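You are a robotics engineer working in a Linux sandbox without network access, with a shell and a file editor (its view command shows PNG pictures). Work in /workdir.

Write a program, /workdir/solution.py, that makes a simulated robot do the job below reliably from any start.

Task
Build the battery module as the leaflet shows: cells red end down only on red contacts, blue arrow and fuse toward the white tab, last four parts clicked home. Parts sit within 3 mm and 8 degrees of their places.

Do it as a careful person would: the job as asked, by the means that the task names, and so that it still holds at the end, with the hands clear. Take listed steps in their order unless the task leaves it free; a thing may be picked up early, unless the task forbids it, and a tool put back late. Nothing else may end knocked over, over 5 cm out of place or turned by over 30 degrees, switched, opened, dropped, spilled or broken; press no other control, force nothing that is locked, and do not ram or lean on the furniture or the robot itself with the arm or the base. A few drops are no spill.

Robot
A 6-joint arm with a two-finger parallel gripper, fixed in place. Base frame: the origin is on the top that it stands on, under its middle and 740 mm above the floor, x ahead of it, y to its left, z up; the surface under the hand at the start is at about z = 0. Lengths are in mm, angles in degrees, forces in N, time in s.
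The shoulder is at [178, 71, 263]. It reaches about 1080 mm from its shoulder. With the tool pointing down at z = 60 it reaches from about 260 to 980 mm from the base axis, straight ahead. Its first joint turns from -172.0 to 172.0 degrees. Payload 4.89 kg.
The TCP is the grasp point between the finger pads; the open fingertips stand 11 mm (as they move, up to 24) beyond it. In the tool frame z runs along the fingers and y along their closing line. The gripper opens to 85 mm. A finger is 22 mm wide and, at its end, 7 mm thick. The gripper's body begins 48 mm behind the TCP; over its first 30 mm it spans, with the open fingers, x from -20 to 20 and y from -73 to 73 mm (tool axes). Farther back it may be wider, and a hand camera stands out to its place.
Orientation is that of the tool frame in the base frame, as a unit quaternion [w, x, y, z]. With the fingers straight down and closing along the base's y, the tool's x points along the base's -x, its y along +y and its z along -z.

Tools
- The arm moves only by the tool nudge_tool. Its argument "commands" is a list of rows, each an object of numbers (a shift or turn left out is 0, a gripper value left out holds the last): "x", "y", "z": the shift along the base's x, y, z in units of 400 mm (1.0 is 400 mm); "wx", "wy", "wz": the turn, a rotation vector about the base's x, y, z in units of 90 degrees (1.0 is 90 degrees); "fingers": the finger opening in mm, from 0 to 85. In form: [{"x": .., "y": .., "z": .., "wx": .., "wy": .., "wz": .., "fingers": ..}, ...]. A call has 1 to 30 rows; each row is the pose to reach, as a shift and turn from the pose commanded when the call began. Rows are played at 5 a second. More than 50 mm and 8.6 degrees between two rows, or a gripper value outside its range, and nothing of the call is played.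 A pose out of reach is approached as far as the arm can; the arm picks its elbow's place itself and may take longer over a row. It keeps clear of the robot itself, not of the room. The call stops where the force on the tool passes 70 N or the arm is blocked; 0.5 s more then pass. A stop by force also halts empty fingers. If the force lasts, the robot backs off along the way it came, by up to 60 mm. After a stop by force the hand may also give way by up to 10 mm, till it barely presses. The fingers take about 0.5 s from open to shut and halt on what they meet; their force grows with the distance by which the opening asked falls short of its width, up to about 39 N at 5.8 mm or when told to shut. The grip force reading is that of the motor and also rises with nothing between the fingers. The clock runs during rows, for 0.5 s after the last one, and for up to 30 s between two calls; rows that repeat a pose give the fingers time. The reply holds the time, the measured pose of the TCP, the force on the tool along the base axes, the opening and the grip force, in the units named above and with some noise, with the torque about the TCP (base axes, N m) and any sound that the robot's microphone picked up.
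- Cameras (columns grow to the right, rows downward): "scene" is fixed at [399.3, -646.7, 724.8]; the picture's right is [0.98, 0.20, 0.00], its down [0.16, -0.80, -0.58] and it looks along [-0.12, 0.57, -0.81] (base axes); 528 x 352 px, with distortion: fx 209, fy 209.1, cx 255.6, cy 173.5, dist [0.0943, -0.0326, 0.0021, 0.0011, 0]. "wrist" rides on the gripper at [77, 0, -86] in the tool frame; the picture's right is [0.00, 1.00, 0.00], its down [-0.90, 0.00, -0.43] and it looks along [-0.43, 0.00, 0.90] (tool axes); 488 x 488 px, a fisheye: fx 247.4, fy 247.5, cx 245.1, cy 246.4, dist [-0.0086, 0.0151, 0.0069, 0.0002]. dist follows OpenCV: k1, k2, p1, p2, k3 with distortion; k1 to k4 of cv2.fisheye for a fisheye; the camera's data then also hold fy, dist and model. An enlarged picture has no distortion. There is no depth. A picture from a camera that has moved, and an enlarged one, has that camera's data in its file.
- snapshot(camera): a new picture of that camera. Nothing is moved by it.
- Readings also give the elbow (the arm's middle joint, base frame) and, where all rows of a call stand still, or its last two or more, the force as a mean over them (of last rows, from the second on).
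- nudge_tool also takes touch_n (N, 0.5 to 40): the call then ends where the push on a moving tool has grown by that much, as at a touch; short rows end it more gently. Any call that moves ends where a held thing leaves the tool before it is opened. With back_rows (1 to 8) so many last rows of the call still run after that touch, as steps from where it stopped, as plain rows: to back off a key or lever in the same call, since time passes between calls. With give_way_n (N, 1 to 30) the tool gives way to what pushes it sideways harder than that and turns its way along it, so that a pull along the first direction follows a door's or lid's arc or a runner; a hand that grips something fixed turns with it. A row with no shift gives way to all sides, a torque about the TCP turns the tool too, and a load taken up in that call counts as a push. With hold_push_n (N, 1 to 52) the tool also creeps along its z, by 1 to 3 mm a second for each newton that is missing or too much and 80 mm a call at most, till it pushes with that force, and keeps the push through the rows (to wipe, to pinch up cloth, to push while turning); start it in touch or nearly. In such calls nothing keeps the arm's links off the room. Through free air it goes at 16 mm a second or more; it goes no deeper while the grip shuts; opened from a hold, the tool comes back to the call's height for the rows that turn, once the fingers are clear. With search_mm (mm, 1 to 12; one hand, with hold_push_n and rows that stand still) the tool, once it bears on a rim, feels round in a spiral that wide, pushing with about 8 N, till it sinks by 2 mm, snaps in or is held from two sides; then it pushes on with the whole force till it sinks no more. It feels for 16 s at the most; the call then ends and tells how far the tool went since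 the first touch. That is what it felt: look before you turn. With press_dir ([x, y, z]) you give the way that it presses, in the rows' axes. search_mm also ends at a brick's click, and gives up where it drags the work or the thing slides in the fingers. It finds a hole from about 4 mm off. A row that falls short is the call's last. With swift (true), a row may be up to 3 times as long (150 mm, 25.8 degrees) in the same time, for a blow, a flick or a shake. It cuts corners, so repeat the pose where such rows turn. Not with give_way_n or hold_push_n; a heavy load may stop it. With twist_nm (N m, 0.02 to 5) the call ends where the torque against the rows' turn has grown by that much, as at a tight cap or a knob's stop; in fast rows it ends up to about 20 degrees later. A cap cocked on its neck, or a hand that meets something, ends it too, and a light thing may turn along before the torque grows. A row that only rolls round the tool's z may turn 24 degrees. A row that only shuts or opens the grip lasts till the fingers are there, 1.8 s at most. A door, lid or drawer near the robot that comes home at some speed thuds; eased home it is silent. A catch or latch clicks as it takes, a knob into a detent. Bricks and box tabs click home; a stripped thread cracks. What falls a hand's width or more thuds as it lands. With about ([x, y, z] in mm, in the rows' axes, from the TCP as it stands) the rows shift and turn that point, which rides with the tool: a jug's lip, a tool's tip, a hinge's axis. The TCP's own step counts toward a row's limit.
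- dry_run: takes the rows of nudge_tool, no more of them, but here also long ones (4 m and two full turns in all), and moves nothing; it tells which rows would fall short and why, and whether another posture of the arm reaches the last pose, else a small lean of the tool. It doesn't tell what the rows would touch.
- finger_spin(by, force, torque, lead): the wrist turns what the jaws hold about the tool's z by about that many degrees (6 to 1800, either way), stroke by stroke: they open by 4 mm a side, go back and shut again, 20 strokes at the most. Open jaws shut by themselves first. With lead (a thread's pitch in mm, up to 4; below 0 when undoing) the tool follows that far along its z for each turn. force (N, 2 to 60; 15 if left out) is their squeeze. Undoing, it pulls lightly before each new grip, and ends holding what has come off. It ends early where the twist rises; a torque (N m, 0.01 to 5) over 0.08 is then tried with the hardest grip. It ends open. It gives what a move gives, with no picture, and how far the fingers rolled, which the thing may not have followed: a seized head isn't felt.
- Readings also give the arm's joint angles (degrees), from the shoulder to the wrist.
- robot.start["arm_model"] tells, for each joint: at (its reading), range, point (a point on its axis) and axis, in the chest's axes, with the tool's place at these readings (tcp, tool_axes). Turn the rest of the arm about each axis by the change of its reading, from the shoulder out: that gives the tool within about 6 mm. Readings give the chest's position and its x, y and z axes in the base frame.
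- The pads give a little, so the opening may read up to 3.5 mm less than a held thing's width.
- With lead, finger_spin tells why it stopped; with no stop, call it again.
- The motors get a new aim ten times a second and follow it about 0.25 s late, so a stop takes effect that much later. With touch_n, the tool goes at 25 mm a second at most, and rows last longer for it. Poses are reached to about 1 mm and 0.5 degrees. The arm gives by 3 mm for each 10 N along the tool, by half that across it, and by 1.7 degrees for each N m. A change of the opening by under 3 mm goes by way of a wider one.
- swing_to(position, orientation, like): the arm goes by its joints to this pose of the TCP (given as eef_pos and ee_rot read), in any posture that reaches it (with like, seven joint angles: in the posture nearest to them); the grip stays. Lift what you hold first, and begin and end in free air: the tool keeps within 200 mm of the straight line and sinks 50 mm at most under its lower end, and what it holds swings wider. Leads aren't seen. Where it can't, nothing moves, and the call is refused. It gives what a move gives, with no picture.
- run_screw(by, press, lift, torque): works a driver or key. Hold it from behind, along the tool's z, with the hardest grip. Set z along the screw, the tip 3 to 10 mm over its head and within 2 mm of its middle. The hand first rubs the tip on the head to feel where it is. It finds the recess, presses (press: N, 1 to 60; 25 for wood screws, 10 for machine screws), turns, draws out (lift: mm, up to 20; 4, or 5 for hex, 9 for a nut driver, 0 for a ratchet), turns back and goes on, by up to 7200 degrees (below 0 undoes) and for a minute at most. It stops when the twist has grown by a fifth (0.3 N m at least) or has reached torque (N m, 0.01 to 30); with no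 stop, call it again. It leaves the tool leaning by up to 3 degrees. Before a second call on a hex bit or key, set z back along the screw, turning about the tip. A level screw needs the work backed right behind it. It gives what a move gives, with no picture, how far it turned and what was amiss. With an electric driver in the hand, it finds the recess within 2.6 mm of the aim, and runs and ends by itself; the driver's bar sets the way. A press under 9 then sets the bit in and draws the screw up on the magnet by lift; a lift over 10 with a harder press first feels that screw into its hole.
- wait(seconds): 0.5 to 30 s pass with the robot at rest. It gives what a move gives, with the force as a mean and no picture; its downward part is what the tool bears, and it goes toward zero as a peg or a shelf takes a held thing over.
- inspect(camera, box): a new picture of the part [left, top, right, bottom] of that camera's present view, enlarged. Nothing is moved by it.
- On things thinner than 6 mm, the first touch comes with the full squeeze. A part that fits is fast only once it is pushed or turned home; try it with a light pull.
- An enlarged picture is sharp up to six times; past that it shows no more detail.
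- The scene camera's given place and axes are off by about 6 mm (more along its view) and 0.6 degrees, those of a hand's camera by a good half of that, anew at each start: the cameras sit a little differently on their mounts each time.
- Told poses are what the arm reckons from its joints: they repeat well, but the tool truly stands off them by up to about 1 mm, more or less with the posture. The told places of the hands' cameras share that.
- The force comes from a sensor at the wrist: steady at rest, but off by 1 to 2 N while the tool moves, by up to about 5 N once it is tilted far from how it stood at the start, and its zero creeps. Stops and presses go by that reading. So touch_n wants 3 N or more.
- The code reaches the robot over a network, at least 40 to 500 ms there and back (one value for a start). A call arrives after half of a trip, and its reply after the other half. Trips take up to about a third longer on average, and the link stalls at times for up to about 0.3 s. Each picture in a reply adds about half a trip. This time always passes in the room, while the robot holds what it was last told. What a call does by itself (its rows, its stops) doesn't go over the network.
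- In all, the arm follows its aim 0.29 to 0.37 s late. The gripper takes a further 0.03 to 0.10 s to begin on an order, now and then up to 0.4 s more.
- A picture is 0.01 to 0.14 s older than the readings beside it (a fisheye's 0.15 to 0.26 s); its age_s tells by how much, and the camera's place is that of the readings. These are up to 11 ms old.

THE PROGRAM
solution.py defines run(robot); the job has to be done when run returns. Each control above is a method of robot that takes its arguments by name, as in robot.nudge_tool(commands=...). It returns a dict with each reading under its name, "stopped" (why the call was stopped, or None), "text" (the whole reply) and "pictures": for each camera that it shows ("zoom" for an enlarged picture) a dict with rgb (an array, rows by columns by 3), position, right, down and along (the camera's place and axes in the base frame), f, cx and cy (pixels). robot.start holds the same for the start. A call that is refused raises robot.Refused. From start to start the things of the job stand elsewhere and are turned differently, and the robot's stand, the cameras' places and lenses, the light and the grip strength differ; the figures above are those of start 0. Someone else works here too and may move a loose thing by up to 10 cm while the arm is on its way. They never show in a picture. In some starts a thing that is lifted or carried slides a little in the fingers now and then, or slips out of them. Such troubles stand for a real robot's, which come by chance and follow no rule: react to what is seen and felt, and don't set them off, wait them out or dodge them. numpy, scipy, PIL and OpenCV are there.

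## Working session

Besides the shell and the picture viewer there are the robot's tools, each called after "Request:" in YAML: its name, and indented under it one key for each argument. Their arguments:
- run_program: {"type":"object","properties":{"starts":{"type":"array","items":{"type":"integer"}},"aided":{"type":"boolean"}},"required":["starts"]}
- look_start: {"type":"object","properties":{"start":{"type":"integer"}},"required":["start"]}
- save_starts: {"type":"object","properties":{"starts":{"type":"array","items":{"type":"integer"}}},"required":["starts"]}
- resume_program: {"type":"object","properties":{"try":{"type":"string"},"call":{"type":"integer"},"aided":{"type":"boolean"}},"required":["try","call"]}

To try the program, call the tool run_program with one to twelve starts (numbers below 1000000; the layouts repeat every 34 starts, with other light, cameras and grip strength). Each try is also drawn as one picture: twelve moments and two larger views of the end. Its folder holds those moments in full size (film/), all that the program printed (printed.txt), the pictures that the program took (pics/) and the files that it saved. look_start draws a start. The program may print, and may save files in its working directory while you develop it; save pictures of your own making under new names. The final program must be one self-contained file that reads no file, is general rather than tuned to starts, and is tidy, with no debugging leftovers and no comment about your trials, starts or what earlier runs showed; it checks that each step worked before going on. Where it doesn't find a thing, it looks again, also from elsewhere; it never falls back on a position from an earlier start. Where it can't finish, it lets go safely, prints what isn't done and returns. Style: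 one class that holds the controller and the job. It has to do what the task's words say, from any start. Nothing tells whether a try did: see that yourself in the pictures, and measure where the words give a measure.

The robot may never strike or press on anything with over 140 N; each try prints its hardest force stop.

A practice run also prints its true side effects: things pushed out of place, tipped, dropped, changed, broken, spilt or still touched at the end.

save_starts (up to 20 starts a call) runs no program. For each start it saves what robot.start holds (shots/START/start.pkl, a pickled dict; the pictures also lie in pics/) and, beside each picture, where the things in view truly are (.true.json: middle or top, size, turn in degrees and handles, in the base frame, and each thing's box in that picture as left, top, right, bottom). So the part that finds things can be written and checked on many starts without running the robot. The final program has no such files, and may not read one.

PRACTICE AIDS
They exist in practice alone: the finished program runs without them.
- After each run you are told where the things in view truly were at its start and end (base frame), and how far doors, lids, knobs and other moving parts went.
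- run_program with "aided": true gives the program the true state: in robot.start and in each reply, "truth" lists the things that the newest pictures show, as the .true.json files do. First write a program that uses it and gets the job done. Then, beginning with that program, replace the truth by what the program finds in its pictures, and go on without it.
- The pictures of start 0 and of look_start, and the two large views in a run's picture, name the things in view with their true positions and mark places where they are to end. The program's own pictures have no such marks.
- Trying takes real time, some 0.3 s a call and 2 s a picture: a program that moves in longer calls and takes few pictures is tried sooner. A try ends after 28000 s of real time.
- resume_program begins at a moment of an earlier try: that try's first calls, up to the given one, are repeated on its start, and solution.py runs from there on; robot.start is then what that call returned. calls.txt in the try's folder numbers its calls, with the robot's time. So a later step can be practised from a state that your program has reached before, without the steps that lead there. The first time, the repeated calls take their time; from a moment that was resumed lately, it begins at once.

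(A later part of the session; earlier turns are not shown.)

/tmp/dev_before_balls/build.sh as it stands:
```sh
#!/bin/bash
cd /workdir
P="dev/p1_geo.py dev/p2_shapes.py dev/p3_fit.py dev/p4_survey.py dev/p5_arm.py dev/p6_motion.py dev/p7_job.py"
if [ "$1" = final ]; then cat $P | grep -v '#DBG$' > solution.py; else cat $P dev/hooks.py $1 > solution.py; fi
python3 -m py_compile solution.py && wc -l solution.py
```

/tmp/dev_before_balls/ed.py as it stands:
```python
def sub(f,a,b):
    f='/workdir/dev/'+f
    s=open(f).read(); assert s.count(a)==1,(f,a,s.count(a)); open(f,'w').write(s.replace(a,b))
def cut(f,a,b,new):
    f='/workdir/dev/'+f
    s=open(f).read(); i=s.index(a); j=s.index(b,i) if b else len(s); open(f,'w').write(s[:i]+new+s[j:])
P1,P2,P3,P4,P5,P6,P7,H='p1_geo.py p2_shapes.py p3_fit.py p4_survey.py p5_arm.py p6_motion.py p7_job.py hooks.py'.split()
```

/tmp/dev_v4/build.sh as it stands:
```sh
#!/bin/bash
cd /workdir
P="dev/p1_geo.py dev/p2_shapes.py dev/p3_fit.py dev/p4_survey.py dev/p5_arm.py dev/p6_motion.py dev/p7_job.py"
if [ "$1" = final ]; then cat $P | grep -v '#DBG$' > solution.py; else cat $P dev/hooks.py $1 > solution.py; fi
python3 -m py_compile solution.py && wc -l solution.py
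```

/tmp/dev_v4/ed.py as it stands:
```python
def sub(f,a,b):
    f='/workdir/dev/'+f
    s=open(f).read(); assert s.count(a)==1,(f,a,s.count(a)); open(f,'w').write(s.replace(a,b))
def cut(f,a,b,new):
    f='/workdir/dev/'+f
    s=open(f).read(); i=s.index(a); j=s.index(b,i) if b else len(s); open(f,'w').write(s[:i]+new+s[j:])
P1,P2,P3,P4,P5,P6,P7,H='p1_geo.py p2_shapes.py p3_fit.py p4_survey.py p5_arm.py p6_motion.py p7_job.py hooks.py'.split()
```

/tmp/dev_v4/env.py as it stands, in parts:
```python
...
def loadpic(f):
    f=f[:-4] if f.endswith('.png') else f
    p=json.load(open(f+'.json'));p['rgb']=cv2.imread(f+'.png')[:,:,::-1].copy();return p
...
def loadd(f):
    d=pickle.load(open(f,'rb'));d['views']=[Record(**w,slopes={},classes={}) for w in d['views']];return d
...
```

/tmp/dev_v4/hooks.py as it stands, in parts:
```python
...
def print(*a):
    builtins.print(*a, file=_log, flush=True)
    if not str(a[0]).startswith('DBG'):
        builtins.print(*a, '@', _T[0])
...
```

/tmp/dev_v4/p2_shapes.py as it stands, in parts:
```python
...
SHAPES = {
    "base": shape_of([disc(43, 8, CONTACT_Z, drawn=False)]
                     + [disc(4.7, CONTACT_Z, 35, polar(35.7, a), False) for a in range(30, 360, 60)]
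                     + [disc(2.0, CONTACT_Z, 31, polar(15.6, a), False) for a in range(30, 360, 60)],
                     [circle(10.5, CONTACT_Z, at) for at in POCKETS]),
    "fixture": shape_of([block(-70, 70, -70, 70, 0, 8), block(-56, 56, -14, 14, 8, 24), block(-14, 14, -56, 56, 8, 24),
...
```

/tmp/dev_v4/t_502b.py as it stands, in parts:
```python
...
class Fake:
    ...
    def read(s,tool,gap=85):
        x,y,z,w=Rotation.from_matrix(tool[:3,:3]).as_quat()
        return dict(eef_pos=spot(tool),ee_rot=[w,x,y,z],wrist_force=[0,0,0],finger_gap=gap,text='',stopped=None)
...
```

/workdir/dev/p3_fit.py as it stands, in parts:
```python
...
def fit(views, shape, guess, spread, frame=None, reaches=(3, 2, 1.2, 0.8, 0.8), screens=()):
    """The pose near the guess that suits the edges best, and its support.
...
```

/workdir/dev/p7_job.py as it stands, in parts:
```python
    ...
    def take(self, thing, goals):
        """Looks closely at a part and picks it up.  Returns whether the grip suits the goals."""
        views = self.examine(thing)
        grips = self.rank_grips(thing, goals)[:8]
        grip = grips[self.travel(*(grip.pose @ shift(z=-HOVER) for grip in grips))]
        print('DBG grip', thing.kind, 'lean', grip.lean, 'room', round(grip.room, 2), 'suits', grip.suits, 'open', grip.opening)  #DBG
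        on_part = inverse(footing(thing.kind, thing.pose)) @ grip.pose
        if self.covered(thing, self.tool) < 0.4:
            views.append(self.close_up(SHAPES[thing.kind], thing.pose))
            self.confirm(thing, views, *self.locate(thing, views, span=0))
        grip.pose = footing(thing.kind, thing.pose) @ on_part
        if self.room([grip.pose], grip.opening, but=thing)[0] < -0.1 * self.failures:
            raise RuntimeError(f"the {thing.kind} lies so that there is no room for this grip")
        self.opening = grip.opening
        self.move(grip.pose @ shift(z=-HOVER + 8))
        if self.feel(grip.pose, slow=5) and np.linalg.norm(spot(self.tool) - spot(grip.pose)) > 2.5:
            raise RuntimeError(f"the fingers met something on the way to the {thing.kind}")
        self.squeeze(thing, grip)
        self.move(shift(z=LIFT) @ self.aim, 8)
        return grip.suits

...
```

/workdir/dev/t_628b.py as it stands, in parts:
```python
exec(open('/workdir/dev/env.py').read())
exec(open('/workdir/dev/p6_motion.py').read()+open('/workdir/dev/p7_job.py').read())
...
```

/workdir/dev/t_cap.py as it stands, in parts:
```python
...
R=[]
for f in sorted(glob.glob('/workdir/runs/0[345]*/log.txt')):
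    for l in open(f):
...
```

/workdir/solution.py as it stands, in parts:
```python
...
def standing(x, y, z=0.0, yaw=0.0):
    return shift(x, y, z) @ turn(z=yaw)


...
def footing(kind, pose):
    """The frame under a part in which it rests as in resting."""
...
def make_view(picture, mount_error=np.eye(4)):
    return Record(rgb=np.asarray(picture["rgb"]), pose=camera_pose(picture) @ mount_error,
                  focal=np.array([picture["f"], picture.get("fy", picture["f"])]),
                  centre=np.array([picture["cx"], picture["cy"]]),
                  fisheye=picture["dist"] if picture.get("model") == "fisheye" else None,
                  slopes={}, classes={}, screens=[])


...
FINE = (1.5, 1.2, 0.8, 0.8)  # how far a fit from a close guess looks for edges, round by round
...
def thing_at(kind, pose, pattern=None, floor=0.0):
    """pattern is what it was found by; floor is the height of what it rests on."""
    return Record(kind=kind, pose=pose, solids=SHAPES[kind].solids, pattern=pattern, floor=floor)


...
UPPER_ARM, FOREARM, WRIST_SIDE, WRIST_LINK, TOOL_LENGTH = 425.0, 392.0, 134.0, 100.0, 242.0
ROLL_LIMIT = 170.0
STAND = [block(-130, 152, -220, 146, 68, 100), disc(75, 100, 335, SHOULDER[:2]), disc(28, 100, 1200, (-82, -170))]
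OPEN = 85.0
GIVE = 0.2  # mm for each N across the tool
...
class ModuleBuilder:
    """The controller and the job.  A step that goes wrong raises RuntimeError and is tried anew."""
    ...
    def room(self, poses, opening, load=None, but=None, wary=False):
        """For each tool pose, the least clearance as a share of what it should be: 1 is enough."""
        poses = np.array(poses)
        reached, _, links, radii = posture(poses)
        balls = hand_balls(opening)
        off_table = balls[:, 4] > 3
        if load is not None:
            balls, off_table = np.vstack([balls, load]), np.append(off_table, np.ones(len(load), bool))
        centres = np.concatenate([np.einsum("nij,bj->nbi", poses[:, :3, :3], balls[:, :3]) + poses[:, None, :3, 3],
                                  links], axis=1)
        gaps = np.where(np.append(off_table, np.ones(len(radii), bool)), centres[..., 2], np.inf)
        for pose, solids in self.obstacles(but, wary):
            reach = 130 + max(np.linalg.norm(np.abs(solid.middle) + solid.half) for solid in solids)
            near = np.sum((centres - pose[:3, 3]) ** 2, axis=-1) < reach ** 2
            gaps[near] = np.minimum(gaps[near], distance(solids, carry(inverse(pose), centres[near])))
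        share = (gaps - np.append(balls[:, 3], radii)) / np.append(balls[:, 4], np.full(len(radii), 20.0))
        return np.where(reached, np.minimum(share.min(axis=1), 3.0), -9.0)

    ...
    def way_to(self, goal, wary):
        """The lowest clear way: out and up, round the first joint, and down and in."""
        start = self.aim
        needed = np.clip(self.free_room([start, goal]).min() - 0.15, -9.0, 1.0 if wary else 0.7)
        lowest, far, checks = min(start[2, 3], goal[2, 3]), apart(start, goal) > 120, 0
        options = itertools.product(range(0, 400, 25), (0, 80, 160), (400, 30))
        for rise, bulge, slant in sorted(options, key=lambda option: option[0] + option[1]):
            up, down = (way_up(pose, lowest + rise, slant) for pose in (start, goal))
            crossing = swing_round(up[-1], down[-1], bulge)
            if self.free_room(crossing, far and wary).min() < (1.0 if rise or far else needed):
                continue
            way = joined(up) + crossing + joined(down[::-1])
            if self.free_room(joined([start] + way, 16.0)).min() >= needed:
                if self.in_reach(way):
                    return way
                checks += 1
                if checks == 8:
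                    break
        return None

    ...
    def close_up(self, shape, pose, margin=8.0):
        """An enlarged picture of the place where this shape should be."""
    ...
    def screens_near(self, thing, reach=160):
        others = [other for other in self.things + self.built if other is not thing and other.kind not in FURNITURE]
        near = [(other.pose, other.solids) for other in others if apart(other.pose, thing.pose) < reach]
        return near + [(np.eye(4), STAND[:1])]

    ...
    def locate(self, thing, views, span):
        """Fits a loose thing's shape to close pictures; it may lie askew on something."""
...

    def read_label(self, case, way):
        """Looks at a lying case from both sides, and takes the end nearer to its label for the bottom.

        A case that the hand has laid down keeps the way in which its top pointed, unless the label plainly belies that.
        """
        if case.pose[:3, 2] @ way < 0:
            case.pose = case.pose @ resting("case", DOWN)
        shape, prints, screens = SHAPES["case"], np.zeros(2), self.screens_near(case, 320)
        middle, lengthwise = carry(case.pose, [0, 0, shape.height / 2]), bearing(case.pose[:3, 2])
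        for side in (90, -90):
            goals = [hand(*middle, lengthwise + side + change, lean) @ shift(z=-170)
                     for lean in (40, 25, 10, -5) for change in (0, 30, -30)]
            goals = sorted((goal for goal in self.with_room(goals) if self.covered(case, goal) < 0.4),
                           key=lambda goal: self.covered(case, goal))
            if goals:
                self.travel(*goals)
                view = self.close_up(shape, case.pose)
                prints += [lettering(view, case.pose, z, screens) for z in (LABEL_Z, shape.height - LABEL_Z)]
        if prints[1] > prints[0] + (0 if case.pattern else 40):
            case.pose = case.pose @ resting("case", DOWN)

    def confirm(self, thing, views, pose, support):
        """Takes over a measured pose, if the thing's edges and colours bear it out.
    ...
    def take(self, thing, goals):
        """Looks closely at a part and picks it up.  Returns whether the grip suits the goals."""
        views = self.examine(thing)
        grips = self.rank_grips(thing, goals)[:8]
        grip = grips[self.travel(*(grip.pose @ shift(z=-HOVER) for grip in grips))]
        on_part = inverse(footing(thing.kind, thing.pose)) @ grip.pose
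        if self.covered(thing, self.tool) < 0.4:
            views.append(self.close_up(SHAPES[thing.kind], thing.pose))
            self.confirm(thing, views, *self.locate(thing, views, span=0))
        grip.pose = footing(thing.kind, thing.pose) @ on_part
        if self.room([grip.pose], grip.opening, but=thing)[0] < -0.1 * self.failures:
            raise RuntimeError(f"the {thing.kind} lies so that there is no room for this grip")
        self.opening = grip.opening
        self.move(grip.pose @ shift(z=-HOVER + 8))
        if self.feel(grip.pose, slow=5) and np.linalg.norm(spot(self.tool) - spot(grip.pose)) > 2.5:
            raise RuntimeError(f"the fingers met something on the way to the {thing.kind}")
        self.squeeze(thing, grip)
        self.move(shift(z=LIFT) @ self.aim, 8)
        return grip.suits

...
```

```bash
cd /workdir; grep -n "^def align" -A36 dev/p3_fit.py; grep -n "^FINE" dev/p*.py; cat > dev/t_gone.py <<'E'
exec(open('/workdir/dev/env.py').read())
import re,collections
part=int(sys.argv[1]); t0=time.time(); n=collections.Counter()
fs=sorted(glob.glob('/workdir/runs/0[345]*/log.txt'))[::-1]
for f in fs[part::2]:
    L=open(f).read().split('\n')
    for i,l in enumerate(L):
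        m=re.match(r'DBG (\d+) t\d+ locate (.*?) (\d\.\d\d) ',l)
        if not m or 'DBG grip' not in ' '.join(L[max(i-2,0):i]): continue
        kind,sup=m[2],float(m[3])
        e=re.search(r'true-est \[(.*?)\]',l)
        err=np.linalg.norm([float(x) for x in e[1].split()]) if e else -1
        if kind=='cell' and sup>0.72 and err<8 and n[kind]>40: continue
        try: d=loadd(f.replace('log.txt',f'd{int(m[1]):03d}.pkl'))
        except Exception: continue
        if len(d['views'])<2: continue
        n[kind]+=1
        s=fit(d['views'][-1:],SHAPES[kind],d['pose'],[1,1,0,0,0,1],None,(0.8,),d['screens'])[1]
        print(kind.replace(' ','_'),sup,round(s,2),round(err,1),f.split('/')[3],m[1],flush=True)
    if time.time()-t0>70: break
E
(python3 dev/t_gone.py 0 > /tmp/g0.txt 2>&1 & python3 dev/t_gone.py 1 > /tmp/g1.txt 2>&1; wait); cat /tmp/g0.txt /tmp/g1.txt | wc -l; cat /tmp/g0.txt /tmp/g1.txt | sort -k3 -n | head -60
```

```text
145:def align(views, shape, arrange, spread, reaches, screens=(), start=0.0):
146-    """Least squares of the shape's edges over some numbers that are zero give or take spread.
147-
148-    arrange(numbers) gives the shape's pose and the cameras' poses.  Returns the numbers and the
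149-    share of the edge points that have an edge of the picture on them.
150-    """
151-    spread = np.asarray(spread, float)
152-    free, numbers, support = np.flatnonzero(spread), np.zeros(len(spread)) + start, 0.0
153-    for reach in reaches:
154-        pose, cameras = arrange(numbers)
155-        targets = []
156-        for view, camera in zip(views, cameras):
157-            moved = Record(**{**vars(view), "pose": camera})
158-            points, pixels, normals, scale = outline(moved, shape, pose, [*screens, *view.screens])
159-            if len(points) < 8:
160-                return numbers, 0.0
161-            offset, clear = nearest_edges(view, pixels, normals, max(reach * scale, 3.0), 0.15 * reach * scale)
162-            targets.append((view, points, pixels + offset[:, None] * normals, normals / scale, clear))
163-
164-        def misses(values):
165-            pose, cameras = arrange(values)
166-            return np.concatenate([np.sum((to_pixels(view, carry(inverse(camera) @ pose, points)) - goal) * normals, 1)
167-                                   for (view, points, goal, normals, _), camera in zip(targets, cameras)])
168-
169-        clear = np.concatenate([target[4] for target in targets])
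170-        miss = misses(numbers)
171-        jacobian = np.column_stack([(misses(numbers + 0.01 * np.eye(len(spread))[k]) - miss) / 0.01 for k in free])
172-        step, prior = np.zeros(len(free)), np.diag(spread[free] ** -2.0)
173-        for width in (0.6, 0.4, 0.25, 0.2):
174-            weight = clear / (1 + ((miss + jacobian @ step) / (width * reach)) ** 2) ** 2 / (0.25 + 0.25 * reach) ** 2
175-            weighted = jacobian.T * weight
176-            step = -np.linalg.solve(weighted @ jacobian + prior, weighted @ miss + prior @ numbers[free])
177-        numbers[free] += step
178-        support = float(np.mean(clear * (np.abs(miss + jacobian @ step) < 0.45)))
179-    return numbers, support
180-
181-
dev/p3_fit.py:69:FINE = (1.5, 1.2, 0.8, 0.8)  # how far a fit from a close guess looks for edges, round by round
837
cap 0.46 0.01 65.5 033_start228 61
case 0.3 0.01 75.3 059_start321 96
sleeve 0.34 0.01 80.5 037_start246 49
bus_plate 0.43 0.02 93.5 055_start302 47
bus_plate 0.44 0.02 62.7 034_start237 43
bus_plate 0.44 0.02 66.9 031_start203 43
bus_plate 0.45 0.02 54.3 055_start301 48
bus_plate 0.45 0.02 98.7 034_start238 48
bus_plate 0.46 0.02 72.5 059_start328 50
cap 0.46 0.02 72.2 059_start327 65
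lid 0.27 0.27 3.3 059_start325 101
sleeve 0.54 0.31 2.1 032_start222 48
case 0.42 0.39 0.4 033_start229 65
case 0.47 0.42 2.7 037_start250 68
case 0.47 0.44 1.2 032_start222 70
case 0.45 0.45 2.0 031_start207 79
case 0.45 0.45 2.0 031_start209 70
case 0.49 0.47 1.4 031_start210 68
case 0.54 0.5 0.4 037_start249 65
case 0.49 0.52 3.5 059_start326 98
case 0.5 0.52 0.2 031_start203 68
case 0.51 0.52 0.5 033_start233 78
case 0.54 0.52 0.7 033_start228 71
case 0.5 0.53 1.8 037_start254 78
case 0.53 0.53 1.6 031_start196 71
case 0.58 0.53 1.6 033_start234 73
case 0.55 0.54 1.7 031_start201 68
case 0.48 0.55 1.8 032_start217 65
case 0.5 0.55 0.3 031_start206 64
case 0.55 0.55 1.1 032_start223 71
case 0.56 0.55 1.0 033_start231 76
case 0.57 0.55 2.2 059_start326 86
case 0.48 0.56 1.0 059_start331 73
case 0.55 0.56 1.0 037_start252 70
case 0.51 0.57 1.4 034_start267 77
case 0.55 0.57 0.7 037_start248 66
case 0.56 0.58 0.6 032_start215 66
case 0.57 0.58 1.4 033_start226 66
sleeve 0.57 0.58 1.4 037_start254 57
case 0.62 0.59 0.5 037_start256 78
sleeve 0.65 0.59 -1 059_start328 64
case 0.52 0.6 0.9 032_start213 81
case 0.53 0.6 0.6 059_start328 82
case 0.54 0.6 2.2 059_start326 92
case 0.57 0.6 0.5 032_start216 68
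case 0.6 0.6 0.3 059_start323 97
case 0.62 0.6 0.9 034_start238 76
lid 0.67 0.6 1.6 037_start254 82
case 0.54 0.61 1.4 036_start242 3
cell 0.61 0.61 1.6 032_start222 2
sleeve 0.58 0.61 1.0 059_start324 51
case 0.51 0.62 1.6 055_start304 68
case 0.53 0.62 1.0 055_start305 65
case 0.54 0.62 1.3 034_start243 66
sleeve 0.56 0.62 1.2 032_start220 49
sleeve 0.62 0.62 1.3 059_start328 60
sleeve 0.65 0.62 1.7 037_start246 51
case 0.51 0.63 1.4 037_start255 72
sleeve 0.64 0.63 1.2 033_start233 52
case 0.57 0.64 0.7 059_start328 84
```

```bash
cd /workdir; cp -r dev /tmp/dev_v5; python3 - <<'E'
exec(open('/workdir/dev/ed.py').read())
sub(P7,'''            views.append(self.close_up(SHAPES[thing.kind], thing.pose))
            self.confirm(thing, views, *self.locate(thing, views, span=0))
        grip.pose = footing(thing.kind, thing.pose) @ on_part
        if self.room([grip.pose], grip.opening, but=thing)[0] < -0.1 * self.failures:
''','''            self.look_again(thing, views)
        grip.pose = footing(thing.kind, thing.pose) @ on_part
        if OUT_OF_REACH < self.room([grip.pose], grip.opening, but=thing)[0] < -0.1 * self.failures:
''')
sub(P6,'''    def read_label(self, case, way):
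''','''    def look_again(self, thing, views):
        """Measures a thing with one more picture, which must show that it is still there."""
        shape, screens = SHAPES[thing.kind], self.screens_near(thing)
        views = views + [self.close_up(shape, thing.pose)]
        self.confirm(thing, views, *self.locate(thing, views, span=0))
        if fit(views[-1:], shape, thing.pose, [1, 1, 0, 0, 0, 1], None, FINE[-1:], screens)[1] < 0.15:
            raise RuntimeError(f"the {thing.kind} has been moved")

    def read_label(self, case, way):
''')
sub(P6,"np.minimum(share.min(axis=1), 3.0), -9.0)","np.minimum(share.min(axis=1), 3.0), OUT_OF_REACH)")
sub(P6,".min() - 0.15, -9.0, 1.0 if wary",".min() - 0.15, OUT_OF_REACH, 1.0 if wary")
sub(P5,"ROLL_LIMIT = 170.0\n","ROLL_LIMIT = 170.0\nOUT_OF_REACH = -9.0  # stands for the room at a pose that the arm is not sure to reach\n")
E
dev/build.sh final; diff /tmp/final_v5.py solution.py; awk 'length>120{print FILENAME": "FNR": "length}' solution.py
cat > dev/t_again.py <<'E'
exec(open('/workdir/dev/env.py').read())
exec(open('/workdir/solution.py').read())
b=ModuleBuilder.__new__(ModuleBuilder); b.things=[]; b.built=[]; b.decoys=[]; b.failures=0
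for f,n in (('037_start246',49),('037_start246',51),('032_start222',48),('033_start229',65),('033_start228',61),('055_start302',47),('032_start222',2),('037_start254',82)):
    d=loadd(f'/workdir/runs/{f}/d{n:03d}.pkl')
    b.close_up=lambda *a:d['views'][-1]
    b.screens_near=lambda *a:d['screens']
    th=thing_at(d['kind'],d['pose'])
    try: b.look_again(th,d['views'][:-1]); print(f,d['kind'],'ok')
    except RuntimeError as e: print(f,e)
E
python3 dev/t_again.py; cp solution.py /tmp/final_v6.py
```

```text
1911 solution.py
795a796
> OUT_OF_REACH = -9.0  # stands for the room at a pose that the arm is not sure to reach
1135c1136
<         return np.where(reached, np.minimum(share.min(axis=1), 3.0), -9.0)
---
>         return np.where(reached, np.minimum(share.min(axis=1), 3.0), OUT_OF_REACH)
1157c1158
<         needed = np.clip(self.free_room([start, goal]).min() - 0.15, -9.0, 1.0 if wary else 0.7)
---
>         needed = np.clip(self.free_room([start, goal]).min() - 0.15, OUT_OF_REACH, 1.0 if wary else 0.7)
1401a1403,1410
>     def look_again(self, thing, views):
>         """Measures a thing with one more picture, which must show that it is still there."""
>         shape, screens = SHAPES[thing.kind], self.screens_near(thing)
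>         views = views + [self.close_up(shape, thing.pose)]
>         self.confirm(thing, views, *self.locate(thing, views, span=0))
>         if fit(views[-1:], shape, thing.pose, [1, 1, 0, 0, 0, 1], None, FINE[-1:], screens)[1] < 0.15:
>             raise RuntimeError(f"the {thing.kind} has been moved")
> 
1505,1506c1514
<             views.append(self.close_up(SHAPES[thing.kind], thing.pose))
<             self.confirm(thing, views, *self.locate(thing, views, span=0))
---
>             self.look_again(thing, views)
1508c1516
<         if self.room([grip.pose], grip.opening, but=thing)[0] < -0.1 * self.failures:
---
>         if OUT_OF_REACH < self.room([grip.pose], grip.opening, but=thing)[0] < -0.1 * self.failures:
037_start246 the sleeve is not where it was seen
037_start246 sleeve ok
032_start222 sleeve ok
033_start229 case ok
033_start228 the cap is not where it was seen
055_start302 the bus plate is not where it was seen
032_start222 cell ok
037_start254 lid ok
```

```bash
cd /workdir; cat >> dev/t_again.py <<'E'
for s,n1,n2,xy in ((625,427,430,(560,-16)),(629,368,372,(589,-457)),(633,406,409,(82,-397))):
    V=[make_view(loadpic(f'/workdir/runs/068_start{s}/pics/{n}_zoom')) for n in (n1,n2)]
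    for v in V: v.screens=[]
    b.screens_near=lambda *a:[]; b.close_up=lambda *a:V[1]
    th=thing_at('sleeve',standing(*xy,0,0)); th.pose,sup=b.locate(th,V[:1],15)
    try: b.look_again(th,V[:1]); print(s,'ok',sup)
    except RuntimeError as e: print(s,round(sup,2),e)
E
python3 dev/t_again.py | tail -3; cmp solution.py /tmp/final_v6.py
```

```text
625 0.68 the sleeve has been moved
629 0.71 the sleeve is not where it was seen
633 0.8 the sleeve has been moved
```

Request:
run_program:
  starts: [612,613,614,615,616,617,618,619,620,621,634,662]
  aided: false

```text
start 612: the program ran to its end; ended at 891 s after 543 calls; force stops 0; side effects: none; picture: runs/069_start612/film.png
truly, at the start (base frame, mm): green battery cell middle [849.0, -414.0, 33.0], turned 20.0 degrees; green battery cell middle [705.0, -135.0, 39.0], turned 153.0 degrees; green battery cell middle [559.0, -341.0, 33.0], turned -110.0 degrees; green battery cell middle [426.0, -375.0, 33.0], turned -34.0 degrees; green battery cell middle [721.0, -75.0, 39.0], turned -138.0 degrees; green battery cell middle [669.0, -84.0, 39.0], turned -115.0 degrees; green battery cell middle [618.0, -93.0, 39.0], turned -92.0 degrees; bus plate middle [288.0, -94.0, 27.0], turned -65.0 degrees; spacer sleeve middle [379.0, -119.0, 13.0], turned 22.0 degrees; guard board middle [303.0, -393.0, 10.0], turned 107.0 degrees; retainer cap middle [120.0, -272.0, 9.0], turned 162.0 degrees; orange fuse middle [273.0, -219.0, 5.0], turned 128.0 degrees; module case middle [585.0, -448.0, 68.0], turned -93.0 degrees; module lid middle [168.0, -379.0, 7.0], turned -84.0 degrees; cell rack middle [674.0, -112.0, 9.0], turned -170.0 degrees; contact base middle [450.0, -256.0, 22.0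], turned 180.0 degrees
truly, at the end (base frame, mm): module case middle [450.0, -259.0, 92.0], turned -96.0 degrees; module lid middle [450.0, -259.0, 161.0], turned 0.0 degrees; contact base middle [450.0, -256.0, 22.0], turned -180.0 degrees; board rest middle [300.0, -310.0, 5.0], turned 180.0 degrees; fuse block middle [195.0, -245.0, 9.0], turned 180.0 degrees; cell rack middle [674.0, -112.0, 9.0], turned -170.0 degrees; module leaflet middle [292.0, -576.0, 133.0], turned 179.0 degrees
The module is built.

start 613: the program ran to its end; ended at 1301 s after 729 calls; force stops 0; side effects: none; picture: runs/069_start613/film.png
truly, at the start (base frame, mm): green battery cell middle [389.0, -804.0, 33.0], turned -119.0 degrees; green battery cell middle [358.0, -662.0, 33.0], turned 171.0 degrees; green battery cell middle [282.0, -746.0, 33.0], turned 31.0 degrees; green battery cell middle [388.0, -585.0, 33.0], turned -27.0 degrees; green battery cell middle [573.0, -695.0, 39.0], turned 163.0 degrees; green battery cell middle [539.0, -656.0, 39.0], turned -174.0 degrees; green battery cell middle [543.0, -570.0, 13.0], turned 135.0 degrees; bus plate middle [337.0, -332.0, 27.0], turned -77.0 degrees; spacer sleeve middle [-12.0, -263.0, 13.0], turned 44.0 degrees; guard board middle [433.0, -444.0, 10.0], turned 57.0 degrees; retainer cap middle [159.0, -555.0, 9.0], turned -173.0 degrees; orange fuse middle [215.0, -289.0, 5.0], turned 10.0 degrees; module case middle [225.0, -688.0, 68.0], turned -56.0 degrees; module lid middle [18.0, -406.0, 7.0], turned -142.0 degrees; contact base middle [278.0, -500.0, 22.0], turned 135.0 degrees; board rest middle [134.0, -431.0, 5.0], turned 135.0 degrees
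truly, at the end (base frame, mm): module case middle [276.0, -503.0, 92.0], turned -28.0 degrees; module lid middle [276.0, -503.0, 161.0], turned 135.0 degrees; contact base middle [278.0, -500.0, 22.0], turned 135.0 degrees; board rest middle [134.0, -431.0, 5.0], turned 135.0 degrees; fuse block middle [106.0, -311.0, 9.0], turned 135.0 degrees; module leaflet middle [36.0, -750.0, 133.0], turned 134.0 degrees; cell rack middle [517.0, -674.0, 9.0], turned 131.0 degrees
Trouble: the cell has left the fingers.
Trouble: the fingers met something on the way to the cell.
Trouble: the fingers met something on the way to the cell.
Trouble: the fingers met something on the way to the cell.
Trouble: the fingers met something on the way to the cell.
Trouble: the fingers missed the fuse.
Trouble: the case has left the fingers.
Trouble: the case does not sit in its place.
The module is built.

start 614: the program ran to its end; ended at 859 s after 543 calls; force stops 0; side effects: none; picture: runs/069_start614/film.png
truly, at the start (base frame, mm): green battery cell middle [889.0, -211.0, 33.0], turned -117.0 degrees; green battery cell middle [780.0, -268.0, 13.0], turned 1.0 degrees; green battery cell middle [722.0, -203.0, 39.0], turned 168.0 degrees; green battery cell middle [494.0, -425.0, 33.0], turned 155.0 degrees; green battery cell middle [799.0, -145.0, 39.0], turned -146.0 degrees; green battery cell middle [747.0, -146.0, 39.0], turned -123.0 degrees; green battery cell middle [634.0, -270.0, 33.0], turned -20.0 degrees; bus plate middle [390.0, -75.0, 27.0], turned 9.0 degrees; spacer sleeve middle [106.0, -388.0, 13.0], turned 18.0 degrees; guard board middle [529.0, -150.0, 10.0], turned -49.0 degrees; retainer cap middle [423.0, -195.0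, 9.0], turned 73.0 degrees; orange fuse middle [355.0, -183.0, 5.0], turned 171.0 degrees; module case middle [800.0, -404.0, 68.0], turned -125.0 degrees; module lid middle [207.0, -470.0, 7.0], turned -102.0 degrees
truly, at the end (base frame, mm): module case middle [501.0, -310.0, 92.0], turned -137.0 degrees; module lid middle [501.0, -310.0, 161.0], turned 1.0 degrees; contact base middle [500.0, -306.0, 22.0], turned -179.0 degrees; board rest middle [350.0, -360.0, 5.0], turned 180.0 degrees; fuse block middle [245.0, -295.0, 9.0], turned 180.0 degrees; cell rack middle [748.0, -174.0, 9.0], turned -178.0 degrees; module leaflet middle [477.0, -668.0, 133.0], turned 178.0 degrees
Trouble: the cell did not come down on the table.
The module is built.

start 615: the program ran to its end; ended at 817 s after 542 calls; force stops 0; side effects: none; picture: runs/069_start615/film.png
truly, at the start (base frame, mm): green battery cell middle [1012.0, -262.0, 33.0], turned 37.0 degrees; green battery cell middle [870.0, -256.0, 39.0], turned 146.0 degrees; green battery cell middle [818.0, -259.0, 39.0], turned 169.0 degrees; green battery cell middle [712.0, -360.0, 13.0], turned -100.0 degrees; green battery cell middle [893.0, -47.0, 33.0], turned 110.0 degrees; green battery cell middle [842.0, -202.0, 39.0], turned -122.0 degrees; green battery cell middle [790.0, -204.0, 39.0], turned -99.0 degrees; bus plate middle [504.0, -423.0, 27.0], turned 3.0 degrees; spacer sleeve middle [498.0, -156.0, 13.0], turned 166.0 degrees; guard board middle [584.0, -4.0, 10.0], turned 107.0 degrees; retainer cap middle [578.0, -131.0, 9.0], turned 29.0 degrees; orange fuse middle [385.0, -149.0, 5.0], turned -134.0 degrees; module case middle [807.0, -370.0,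 68.0], turned -123.0 degrees; module lid middle [315.0, -401.0, 7.0], turned -80.0 degrees; board rest middle [450.0, -310.0, 5.0], turned 180.0 degrees; fuse block middle [345.0, -245.0, 9.0], turned 180.0 degrees
truly, at the end (base frame, mm): module case middle [600.0, -259.0, 92.0], turned -125.0 degrees; module lid middle [600.0, -259.0, 161.0], turned 0.0 degrees; contact base middle [600.0, -256.0, 22.0], turned -180.0 degrees; board rest middle [450.0, -310.0, 5.0], turned 180.0 degrees; cell rack middle [843.0, -229.0, 9.0], turned -177.0 degrees; fuse block middle [345.0, -245.0, 9.0], turned 180.0 degrees; module leaflet middle [639.0, -597.0, 133.0], turned 179.0 degrees
The module is built.

start 616: the program ran to its end; ended at 793 s after 512 calls; force stops 0; side effects: none; picture: runs/069_start616/film.png
truly, at the start (base frame, mm): green battery cell middle [804.0, -234.0, 39.0], turned 8.0 degrees; green battery cell middle [736.0, -284.0, 39.0], turned 153.0 degrees; green battery cell middle [685.0, -293.0, 39.0], turned 176.0 degrees; green battery cell middle [607.0, -368.0, 33.0], turned 82.0 degrees; green battery cell middle [752.0, -224.0, 39.0], turned -138.0 degrees; green battery cell middle [700.0, -233.0, 39.0], turned -115.0 degrees; green battery cell middle [551.0, -130.0, 33.0], turned -127.0 degrees; bus plate middle [309.0, -182.0, 27.0], turned -49.0 degrees; spacer sleeve middle [465.0, -161.0, 13.0], turned 67.0 degrees; guard board middle [366.0, -399.0, 17.0], turned 97.0 degrees; retainer cap middle [248.0, -409.0, 9.0], turned 128.0 degrees; orange fuse middle [406.0, -208.0, 5.0], turned 97.0 degrees; module case middle [721.0, -436.0, 68.0], turned -13.0 degrees; module lid middle [481.0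, -457.0, 7.0], turned 115.0 degrees; board rest middle [350.0, -360.0, 5.0], turned -180.0 degrees; module leaflet middle [488.0, -653.0, 133.0], turned -175.0 degrees
truly, at the end (base frame, mm): module case middle [500.0, -309.0, 92.0], turned -13.0 degrees; module lid middle [500.0, -309.0, 161.0], turned 180.0 degrees; contact base middle [500.0, -306.0, 22.0], turned -179.0 degrees; board rest middle [350.0, -360.0, 5.0], turned 180.0 degrees; cell rack middle [705.0, -260.0, 9.0], turned -170.0 degrees; fuse block middle [245.0, -295.0, 9.0], turned 180.0 degrees; module leaflet middle [488.0, -653.0, 133.0], turned -175.0 degrees
The module is built.

start 617: the program ran to its end; ended at 837 s after 535 calls; force stops 0; side effects: none; picture: runs/069_start617/film.png
truly, at the start (base frame, mm): green battery cell middle [910.0, -297.0, 13.0], turned -98.0 degrees; green battery cell middle [823.0, -377.0, 13.0], turned 2.0 degrees; green battery cell middle [742.0, -313.0, 39.0], turned 164.0 degrees; green battery cell middle [590.0, -297.0, 33.0], turned -115.0 degrees; green battery cell middle [807.0, -87.0, 33.0], turned -161.0 degrees; green battery cell middle [770.0, -258.0, 39.0], turned -127.0 degrees; green battery cell middle [718.0, -256.0, 39.0], turned -104.0 degrees; bus plate middle [401.0, -153.0, 27.0], turned 115.0 degrees; spacer sleeve middle [87.0, -413.0, 13.0], turned -103.0 degrees; guard board middle [459.0, -493.0, 10.0], turned 7.0 degrees; retainer cap middle [103.0, -361.0, 9.0], turned -64.0 degrees; orange fuse middle [279.0, -128.0, 5.0], turned 50.0 degrees; module case middle [721.0, -451.0, 68.0], turned -25.0 degrees; module lid middle [243.0, -402.0, 7.0], turned -173.0 degrees
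truly, at the end (base frame, mm): module case middle [500.0, -310.0, 92.0], turned -26.0 degrees; module lid middle [500.0, -310.0, 161.0], turned 180.0 degrees; contact base middle [500.0, -307.0, 22.0], turned -179.0 degrees; board rest middle [350.0, -360.0, 5.0], turned 180.0 degrees; fuse block middle [245.0, -295.0, 9.0], turned 180.0 degrees; cell rack middle [769.0, -286.0, 9.0], turned 178.0 degrees; module leaflet middle [481.0, -675.0, 133.0], turned -177.0 degrees
The module is built.

start 618: the program ran to its end; ended at 768 s after 526 calls; force stops 0; side effects: none; picture: runs/069_start618/film.png
truly, at the start (base frame, mm): green battery cell middle [899.0, -280.0, 33.0], turned -92.0 degrees; green battery cell middle [852.0, -195.0, 39.0], turned 133.0 degrees; green battery cell middle [801.0, -186.0, 39.0], turned 156.0 degrees; green battery cell middle [727.0, -334.0, 33.0], turned -171.0 degrees; green battery cell middle [888.0, -144.0, 39.0], turned -158.0 degrees; green battery cell middle [837.0, -135.0, 39.0], turned -135.0 degrees; green battery cell middle [785.0, -126.0, 39.0], turned -112.0 degrees; bus plate middle [495.0, -82.0, 27.0], turned -52.0 degrees; spacer sleeve middle [313.0, -156.0, 13.0], turned 84.0 degrees; guard board middle [366.0, -431.0, 10.0], turned -165.0 degrees; retainer cap middle [284.0, -408.0, 9.0], turned -178.0 degrees; orange fuse middle [468.0, -242.0, 10.0], turned 2.0 degrees; module case middle [524.0, -404.0, 68.0], turned 0.0 degrees; module lid middle [195.0, -459.0, 7.0], turned -9.0 degrees; contact base middle [550.0, -257.0, 22.0], turned 180.0 degrees; board rest middle [400.0, -310.0, 5.0], turned 180.0 degrees
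truly, at the end (base frame, mm): module case middle [550.0, -261.0, 92.0], turned 14.0 degrees; module lid middle [550.0, -261.0, 161.0], turned 0.0 degrees; contact base middle [550.0, -257.0, 22.0], turned 180.0 degrees; board rest middle [400.0, -310.0, 5.0], turned 180.0 degrees; fuse block middle [295.0, -245.0, 9.0], turned 180.0 degrees; module leaflet middle [538.0, -604.0, 133.0], turned 177.0 degrees; cell rack middle [832.0, -163.0, 9.0], turned 170.0 degrees
The module is built.

start 619: the program ran to its end; ended at 966 s after 586 calls; force stops 0; side effects: none; picture: runs/069_start619/film.png
truly, at the start (base frame, mm): green battery cell middle [929.0, -268.0, 13.0], turned 94.0 degrees; green battery cell middle [815.0, -291.0, 39.0], turned 142.0 degrees; green battery cell middle [763.0, -291.0, 39.0], turned 165.0 degrees; green battery cell middle [405.0, -347.0, 33.0], turned 60.0 degrees; green battery cell middle [842.0, -236.0, 39.0], turned -149.0 degrees; green battery cell middle [790.0, -235.0, 39.0], turned -126.0 degrees; green battery cell middle [639.0, -267.0, 33.0], turned -80.0 degrees; bus plate middle [487.0, -131.0, 27.0], turned 98.0 degrees; spacer sleeve middle [315.0, -226.0, 13.0], turned 63.0 degrees; guard board middle [609.0, -449.0, 10.0], turned 178.0 degrees; retainer cap middle [453.0, -453.0, 9.0], turned 143.0 degrees; orange fuse middle [81.0, -401.0, 5.0], turned -27.0 degrees; module case middle [727.0, -443.0, 68.0], turned -94.0 degrees; module lid middle [192.0, -469.0, 7.0], turned 104.0 degrees; board rest middle [350.0, -360.0, 5.0], turned 180.0 degrees; contact base middle [500.0, -306.0, 22.0], turned 180.0 degrees
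truly, at the end (base frame, mm): module case middle [500.0, -310.0, 92.0], turned -106.0 degrees; module lid middle [500.0, -311.0, 162.0], turned -180.0 degrees; contact base middle [500.0, -307.0, 22.0], turned -180.0 degrees; board rest middle [350.0, -360.0, 5.0], turned 180.0 degrees; module leaflet middle [538.0, -631.0, 133.0], turned 177.0 degrees; fuse block middle [245.0, -295.0, 9.0], turned 180.0 degrees; cell rack middle [789.0, -263.0, 9.0], turned 179.0 degrees
Trouble: the cell has left the fingers.
Trouble: the cell does not sit in its place.
Trouble: the cell has left the fingers.
Trouble: the cell has left the fingers.
The module is built.

start 620: the program ran to its end; ended at 975 s after 637 calls; force stops 0; side effects: none; picture: runs/069_start620/film.png
truly, at the start (base frame, mm): green battery cell middle [383.0, -191.0, 33.0], turned 17.0 degrees; green battery cell middle [384.0, -343.0, 33.0], turned 19.0 degrees; green battery cell middle [269.0, -383.0, 39.0], turned -101.0 degrees; green battery cell middle [397.0, -676.0, 33.0], turned 81.0 degrees; green battery cell middle [219.0, -277.0, 39.0], turned -175.0 degrees; green battery cell middle [212.0, -360.0, 39.0], turned -32.0 degrees; green battery cell middle [214.0, -411.0, 39.0], turned -9.0 degrees; bus plate middle [69.0, -682.0, 27.0], turned 2.0 degrees; spacer sleeve middle [246.0, -782.0, 13.0], turned -148.0 degrees; guard board middle [206.0, -927.0, 10.0], turned -36.0 degrees; retainer cap middle [133.0, -610.0, 9.0], turned 104.0 degrees; orange fuse middle [430.0, -731.0, 5.0], turned 32.0 degrees; module case middle [418.0, -458.0, 68.0], turned -4.0 degrees; module lid middle [435.0, -850.0, 7.0], turned -112.0 degrees; module leaflet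 middle [655.0, -557.0, 133.0], turned -98.0 degrees; contact base middle [306.0, -600.0, 22.0], turned -90.0 degrees
truly, at the end (base frame, mm): module case middle [310.0, -601.0, 92.0], turned -23.0 degrees; module lid middle [310.0, -601.0, 162.0], turned 90.0 degrees; contact base middle [307.0, -600.0, 22.0], turned -90.0 degrees; board rest middle [360.0, -750.0, 5.0], turned -90.0 degrees; fuse block middle [295.0, -855.0, 9.0], turned -90.0 degrees; cell rack middle [240.0, -358.0, 9.0], turned -87.0 degrees; module leaflet middle [655.0, -557.0, 133.0], turned -98.0 degrees
Trouble: the cell has left the fingers.
Trouble: the bus plate is not where it was seen.
Trouble: no board is to be seen.
Trouble: the board is not to be made out in the hand.
Trouble: the lid has left the fingers.
The module is built.

start 621: the program ran to its end; ended at 835 s after 592 calls; force stops 0; side effects: none; picture: runs/069_start621/film.png
truly, at the start (base frame, mm): green battery cell middle [857.0, -283.0, 33.0], turned -94.0 degrees; green battery cell middle [713.0, -249.0, 39.0], turned 144.0 degrees; green battery cell middle [661.0, -250.0, 39.0], turned 167.0 degrees; green battery cell middle [550.0, -262.0, 17.0], turned 84.0 degrees; green battery cell middle [799.0, -133.0, 13.0], turned 166.0 degrees; green battery cell middle [686.0, -193.0, 39.0], turned -124.0 degrees; green battery cell middle [531.0, -59.0, 33.0], turned 29.0 degrees; bus plate middle [447.0, -111.0, 27.0], turned -77.0 degrees; spacer sleeve middle [227.0, -82.0, 13.0], turned -34.0 degrees; guard board middle [427.0, -409.0, 10.0], turned -54.0 degrees; retainer cap middle [228.0, -148.0, 9.0], turned 120.0 degrees; orange fuse middle [312.0, -151.0, 5.0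], turned 0.0 degrees; module case middle [692.0, -422.0, 68.0], turned -114.0 degrees; module lid middle [128.0, -353.0, 7.0], turned 74.0 degrees; module leaflet middle [393.0, -597.0, 133.0], turned 179.0 degrees; contact base middle [450.0, -256.0, 22.0], turned 180.0 degrees
truly, at the end (base frame, mm): module case middle [450.0, -261.0, 92.0], turned -116.0 degrees; module lid middle [450.0, -261.0, 161.0], turned 180.0 degrees; contact base middle [450.0, -257.0, 22.0], turned 180.0 degrees; board rest middle [300.0, -310.0, 5.0], turned 180.0 degrees; cell rack middle [687.0, -221.0, 9.0], turned -179.0 degrees; fuse block middle [195.0, -245.0, 9.0], turned 180.0 degrees; module leaflet middle [393.0, -597.0, 133.0], turned 179.0 degrees
Trouble: the cell has left the fingers.
Trouble: the cell does not sit in its place.
The module is built.

start 634: the program ran to its end; ended at 813 s after 529 calls; force stops 0; side effects: none; picture: runs/069_start634/film.png
truly, at the start (base frame, mm): green battery cell middle [514.0, 23.0, 33.0], turned 159.0 degrees; green battery cell middle [404.0, -15.0, 13.0], turned -44.0 degrees; green battery cell middle [393.0, -99.0, 39.0], turned -62.0 degrees; green battery cell middle [439.0, -274.0, 33.0], turned -62.0 degrees; green battery cell middle [323.0, -233.0, 33.0], turned -169.0 degrees; green battery cell middle [334.0, -117.0, 39.0], turned 7.0 degrees; green battery cell middle [403.0, -342.0, 33.0], turned -63.0 degrees; bus plate middle [556.0, -458.0, 27.0], turned 114.0 degrees; spacer sleeve middle [637.0, -560.0, 13.0], turned -158.0 degrees; guard board middle [713.0, -417.0, 15.0], turned -122.0 degrees; retainer cap middle [767.0, -194.0, 9.0], turned 2.0 degrees; orange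 fuse middle [812.0, -407.0, 5.0], turned -155.0 degrees; module case middle [666.0, -116.0, 68.0], turned 116.0 degrees; module lid middle [975.0, -423.0, 7.0], turned 61.0 degrees; contact base middle [570.0, -278.0, 22.0], turned -45.0 degrees; cell rack middle [355.0, -98.0, 9.0], turned -48.0 degrees
truly, at the end (base frame, mm): module case middle [573.0, -276.0, 92.0], turned 104.0 degrees; module lid middle [573.0, -276.0, 161.0], turned 135.0 degrees; contact base middle [571.0, -279.0, 22.0], turned -45.0 degrees; board rest middle [714.0, -346.0, 5.0], turned -45.0 degrees; cell rack middle [355.0, -98.0, 9.0], turned -48.0 degrees; module leaflet middle [856.0, -56.0, 133.0], turned -42.0 degrees; fuse block middle [826.0, -439.0, 9.0], turned -67.0 degrees
The module is built.

start 662: the program ran to its end; ended at 769 s after 543 calls; force stops 0; side effects: none; picture: runs/069_start662/film.png
truly, at the start (base frame, mm): green battery cell middle [184.0, -360.0, 33.0], turned -28.0 degrees; green battery cell middle [364.0, -284.0, 39.0], turned -33.0 degrees; green battery cell middle [416.0, -280.0, 39.0], turned -10.0 degrees; green battery cell middle [632.0, -153.0, 33.0], turned -87.0 degrees; green battery cell middle [342.0, -342.0, 39.0], turned 36.0 degrees; green battery cell middle [429.0, -509.0, 33.0], turned -164.0 degrees; green battery cell middle [407.0, -412.0, 33.0], turned -114.0 degrees; bus plate middle [762.0, -385.0, 27.0], turned 42.0 degrees; spacer sleeve middle [871.0, -119.0, 13.0], turned -89.0 degrees; guard board middle [973.0, -286.0, 10.0], turned -93.0 degrees; retainer cap middle [859.0, -381.0, 9.0], turned 51.0 degrees; orange fuse middle [835.0, -255.0, 7.0], turned -156.0 degrees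; module case middle [425.0, -149.0, 68.0], turned 85.0 degrees; module lid middle [769.0, -141.0, 7.0], turned -179.0 degrees; cell rack middle [392.0, -310.0, 9.0], turned 4.0 degrees; contact base middle [600.0, -294.0, 22.0], turned 0.0 degrees
truly, at the end (base frame, mm): module case middle [600.0, -290.0, 92.0], turned 87.0 degrees; module lid middle [599.0, -289.0, 162.0], turned -180.0 degrees; contact base middle [600.0, -293.0, 22.0], turned 1.0 degrees; board rest middle [750.0, -240.0, 5.0], turned 0.0 degrees; cell rack middle [392.0, -310.0, 9.0], turned 4.0 degrees; fuse block middle [872.0, -254.0, 9.0], turned -13.0 degrees; module leaflet middle [725.0, 40.0, 133.0], turned 6.0 degrees
The module is built.
```

```bash
cd /workdir; python3 dev/t_inside.py 069 "{612:(450,-259,180),613:(276,-503,135),614:(501,-310,180),615:(600,-259,180),616:(500,-309,180),617:(500,-310,180),618:(550,-261,180),619:(500,-310,180),620:(310,-601,-90),621:(450,-261,180),634:(573,-276,-45),662:(600,-290,0)}"; python3 - <<'E'
import cv2,glob,numpy as np
ims=[]
for d in sorted(glob.glob('/workdir/runs/069_*')):
    a=cv2.imread(d+'/film.png')[600:1000,20:620]; a=cv2.resize(a,(480,320),interpolation=cv2.INTER_AREA); cv2.putText(a,d[-3:],(4,22),0,0.8,(255,255,255),2); ims.append(a)
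cv2.imwrite('/workdir/dev/m2.png',np.vstack([np.hstack(ims[k:k+4]) for k in (0,4,8)]))
E
cmp solution.py runs/069_start662/solution.py && echo same; grep -c "DBG\|pickle\|truth" solution.py; head -5 solution.py; grep -n "#" solution.py | grep -v -- "-----" | head -20; cat runs/069_*/printed.txt | grep -o 'the [a-z ]* has left' | sort | uniq -c; grep -l "has left" runs/069_*/printed.txt | wc -l
```

```text
same
0
"""Builds the battery module of the leaflet with one arm and its hand camera.

Lengths are in mm, angles in degrees.  A pose is a 4 x 4 matrix.  A part's own frame has its
origin under its middle, z up and x toward the white tab, as the part sits in the module.
"""
317:FINE = (1.5, 1.2, 0.8, 0.8)  # how far a fit from a close guess looks for edges, round by round
796:OUT_OF_REACH = -9.0  # stands for the room at a pose that the arm is not sure to reach
799:GIVE = 0.2  # mm for each N across the tool
      1 the case has left
      6 the cell has left
      1 the lid has left
4
```

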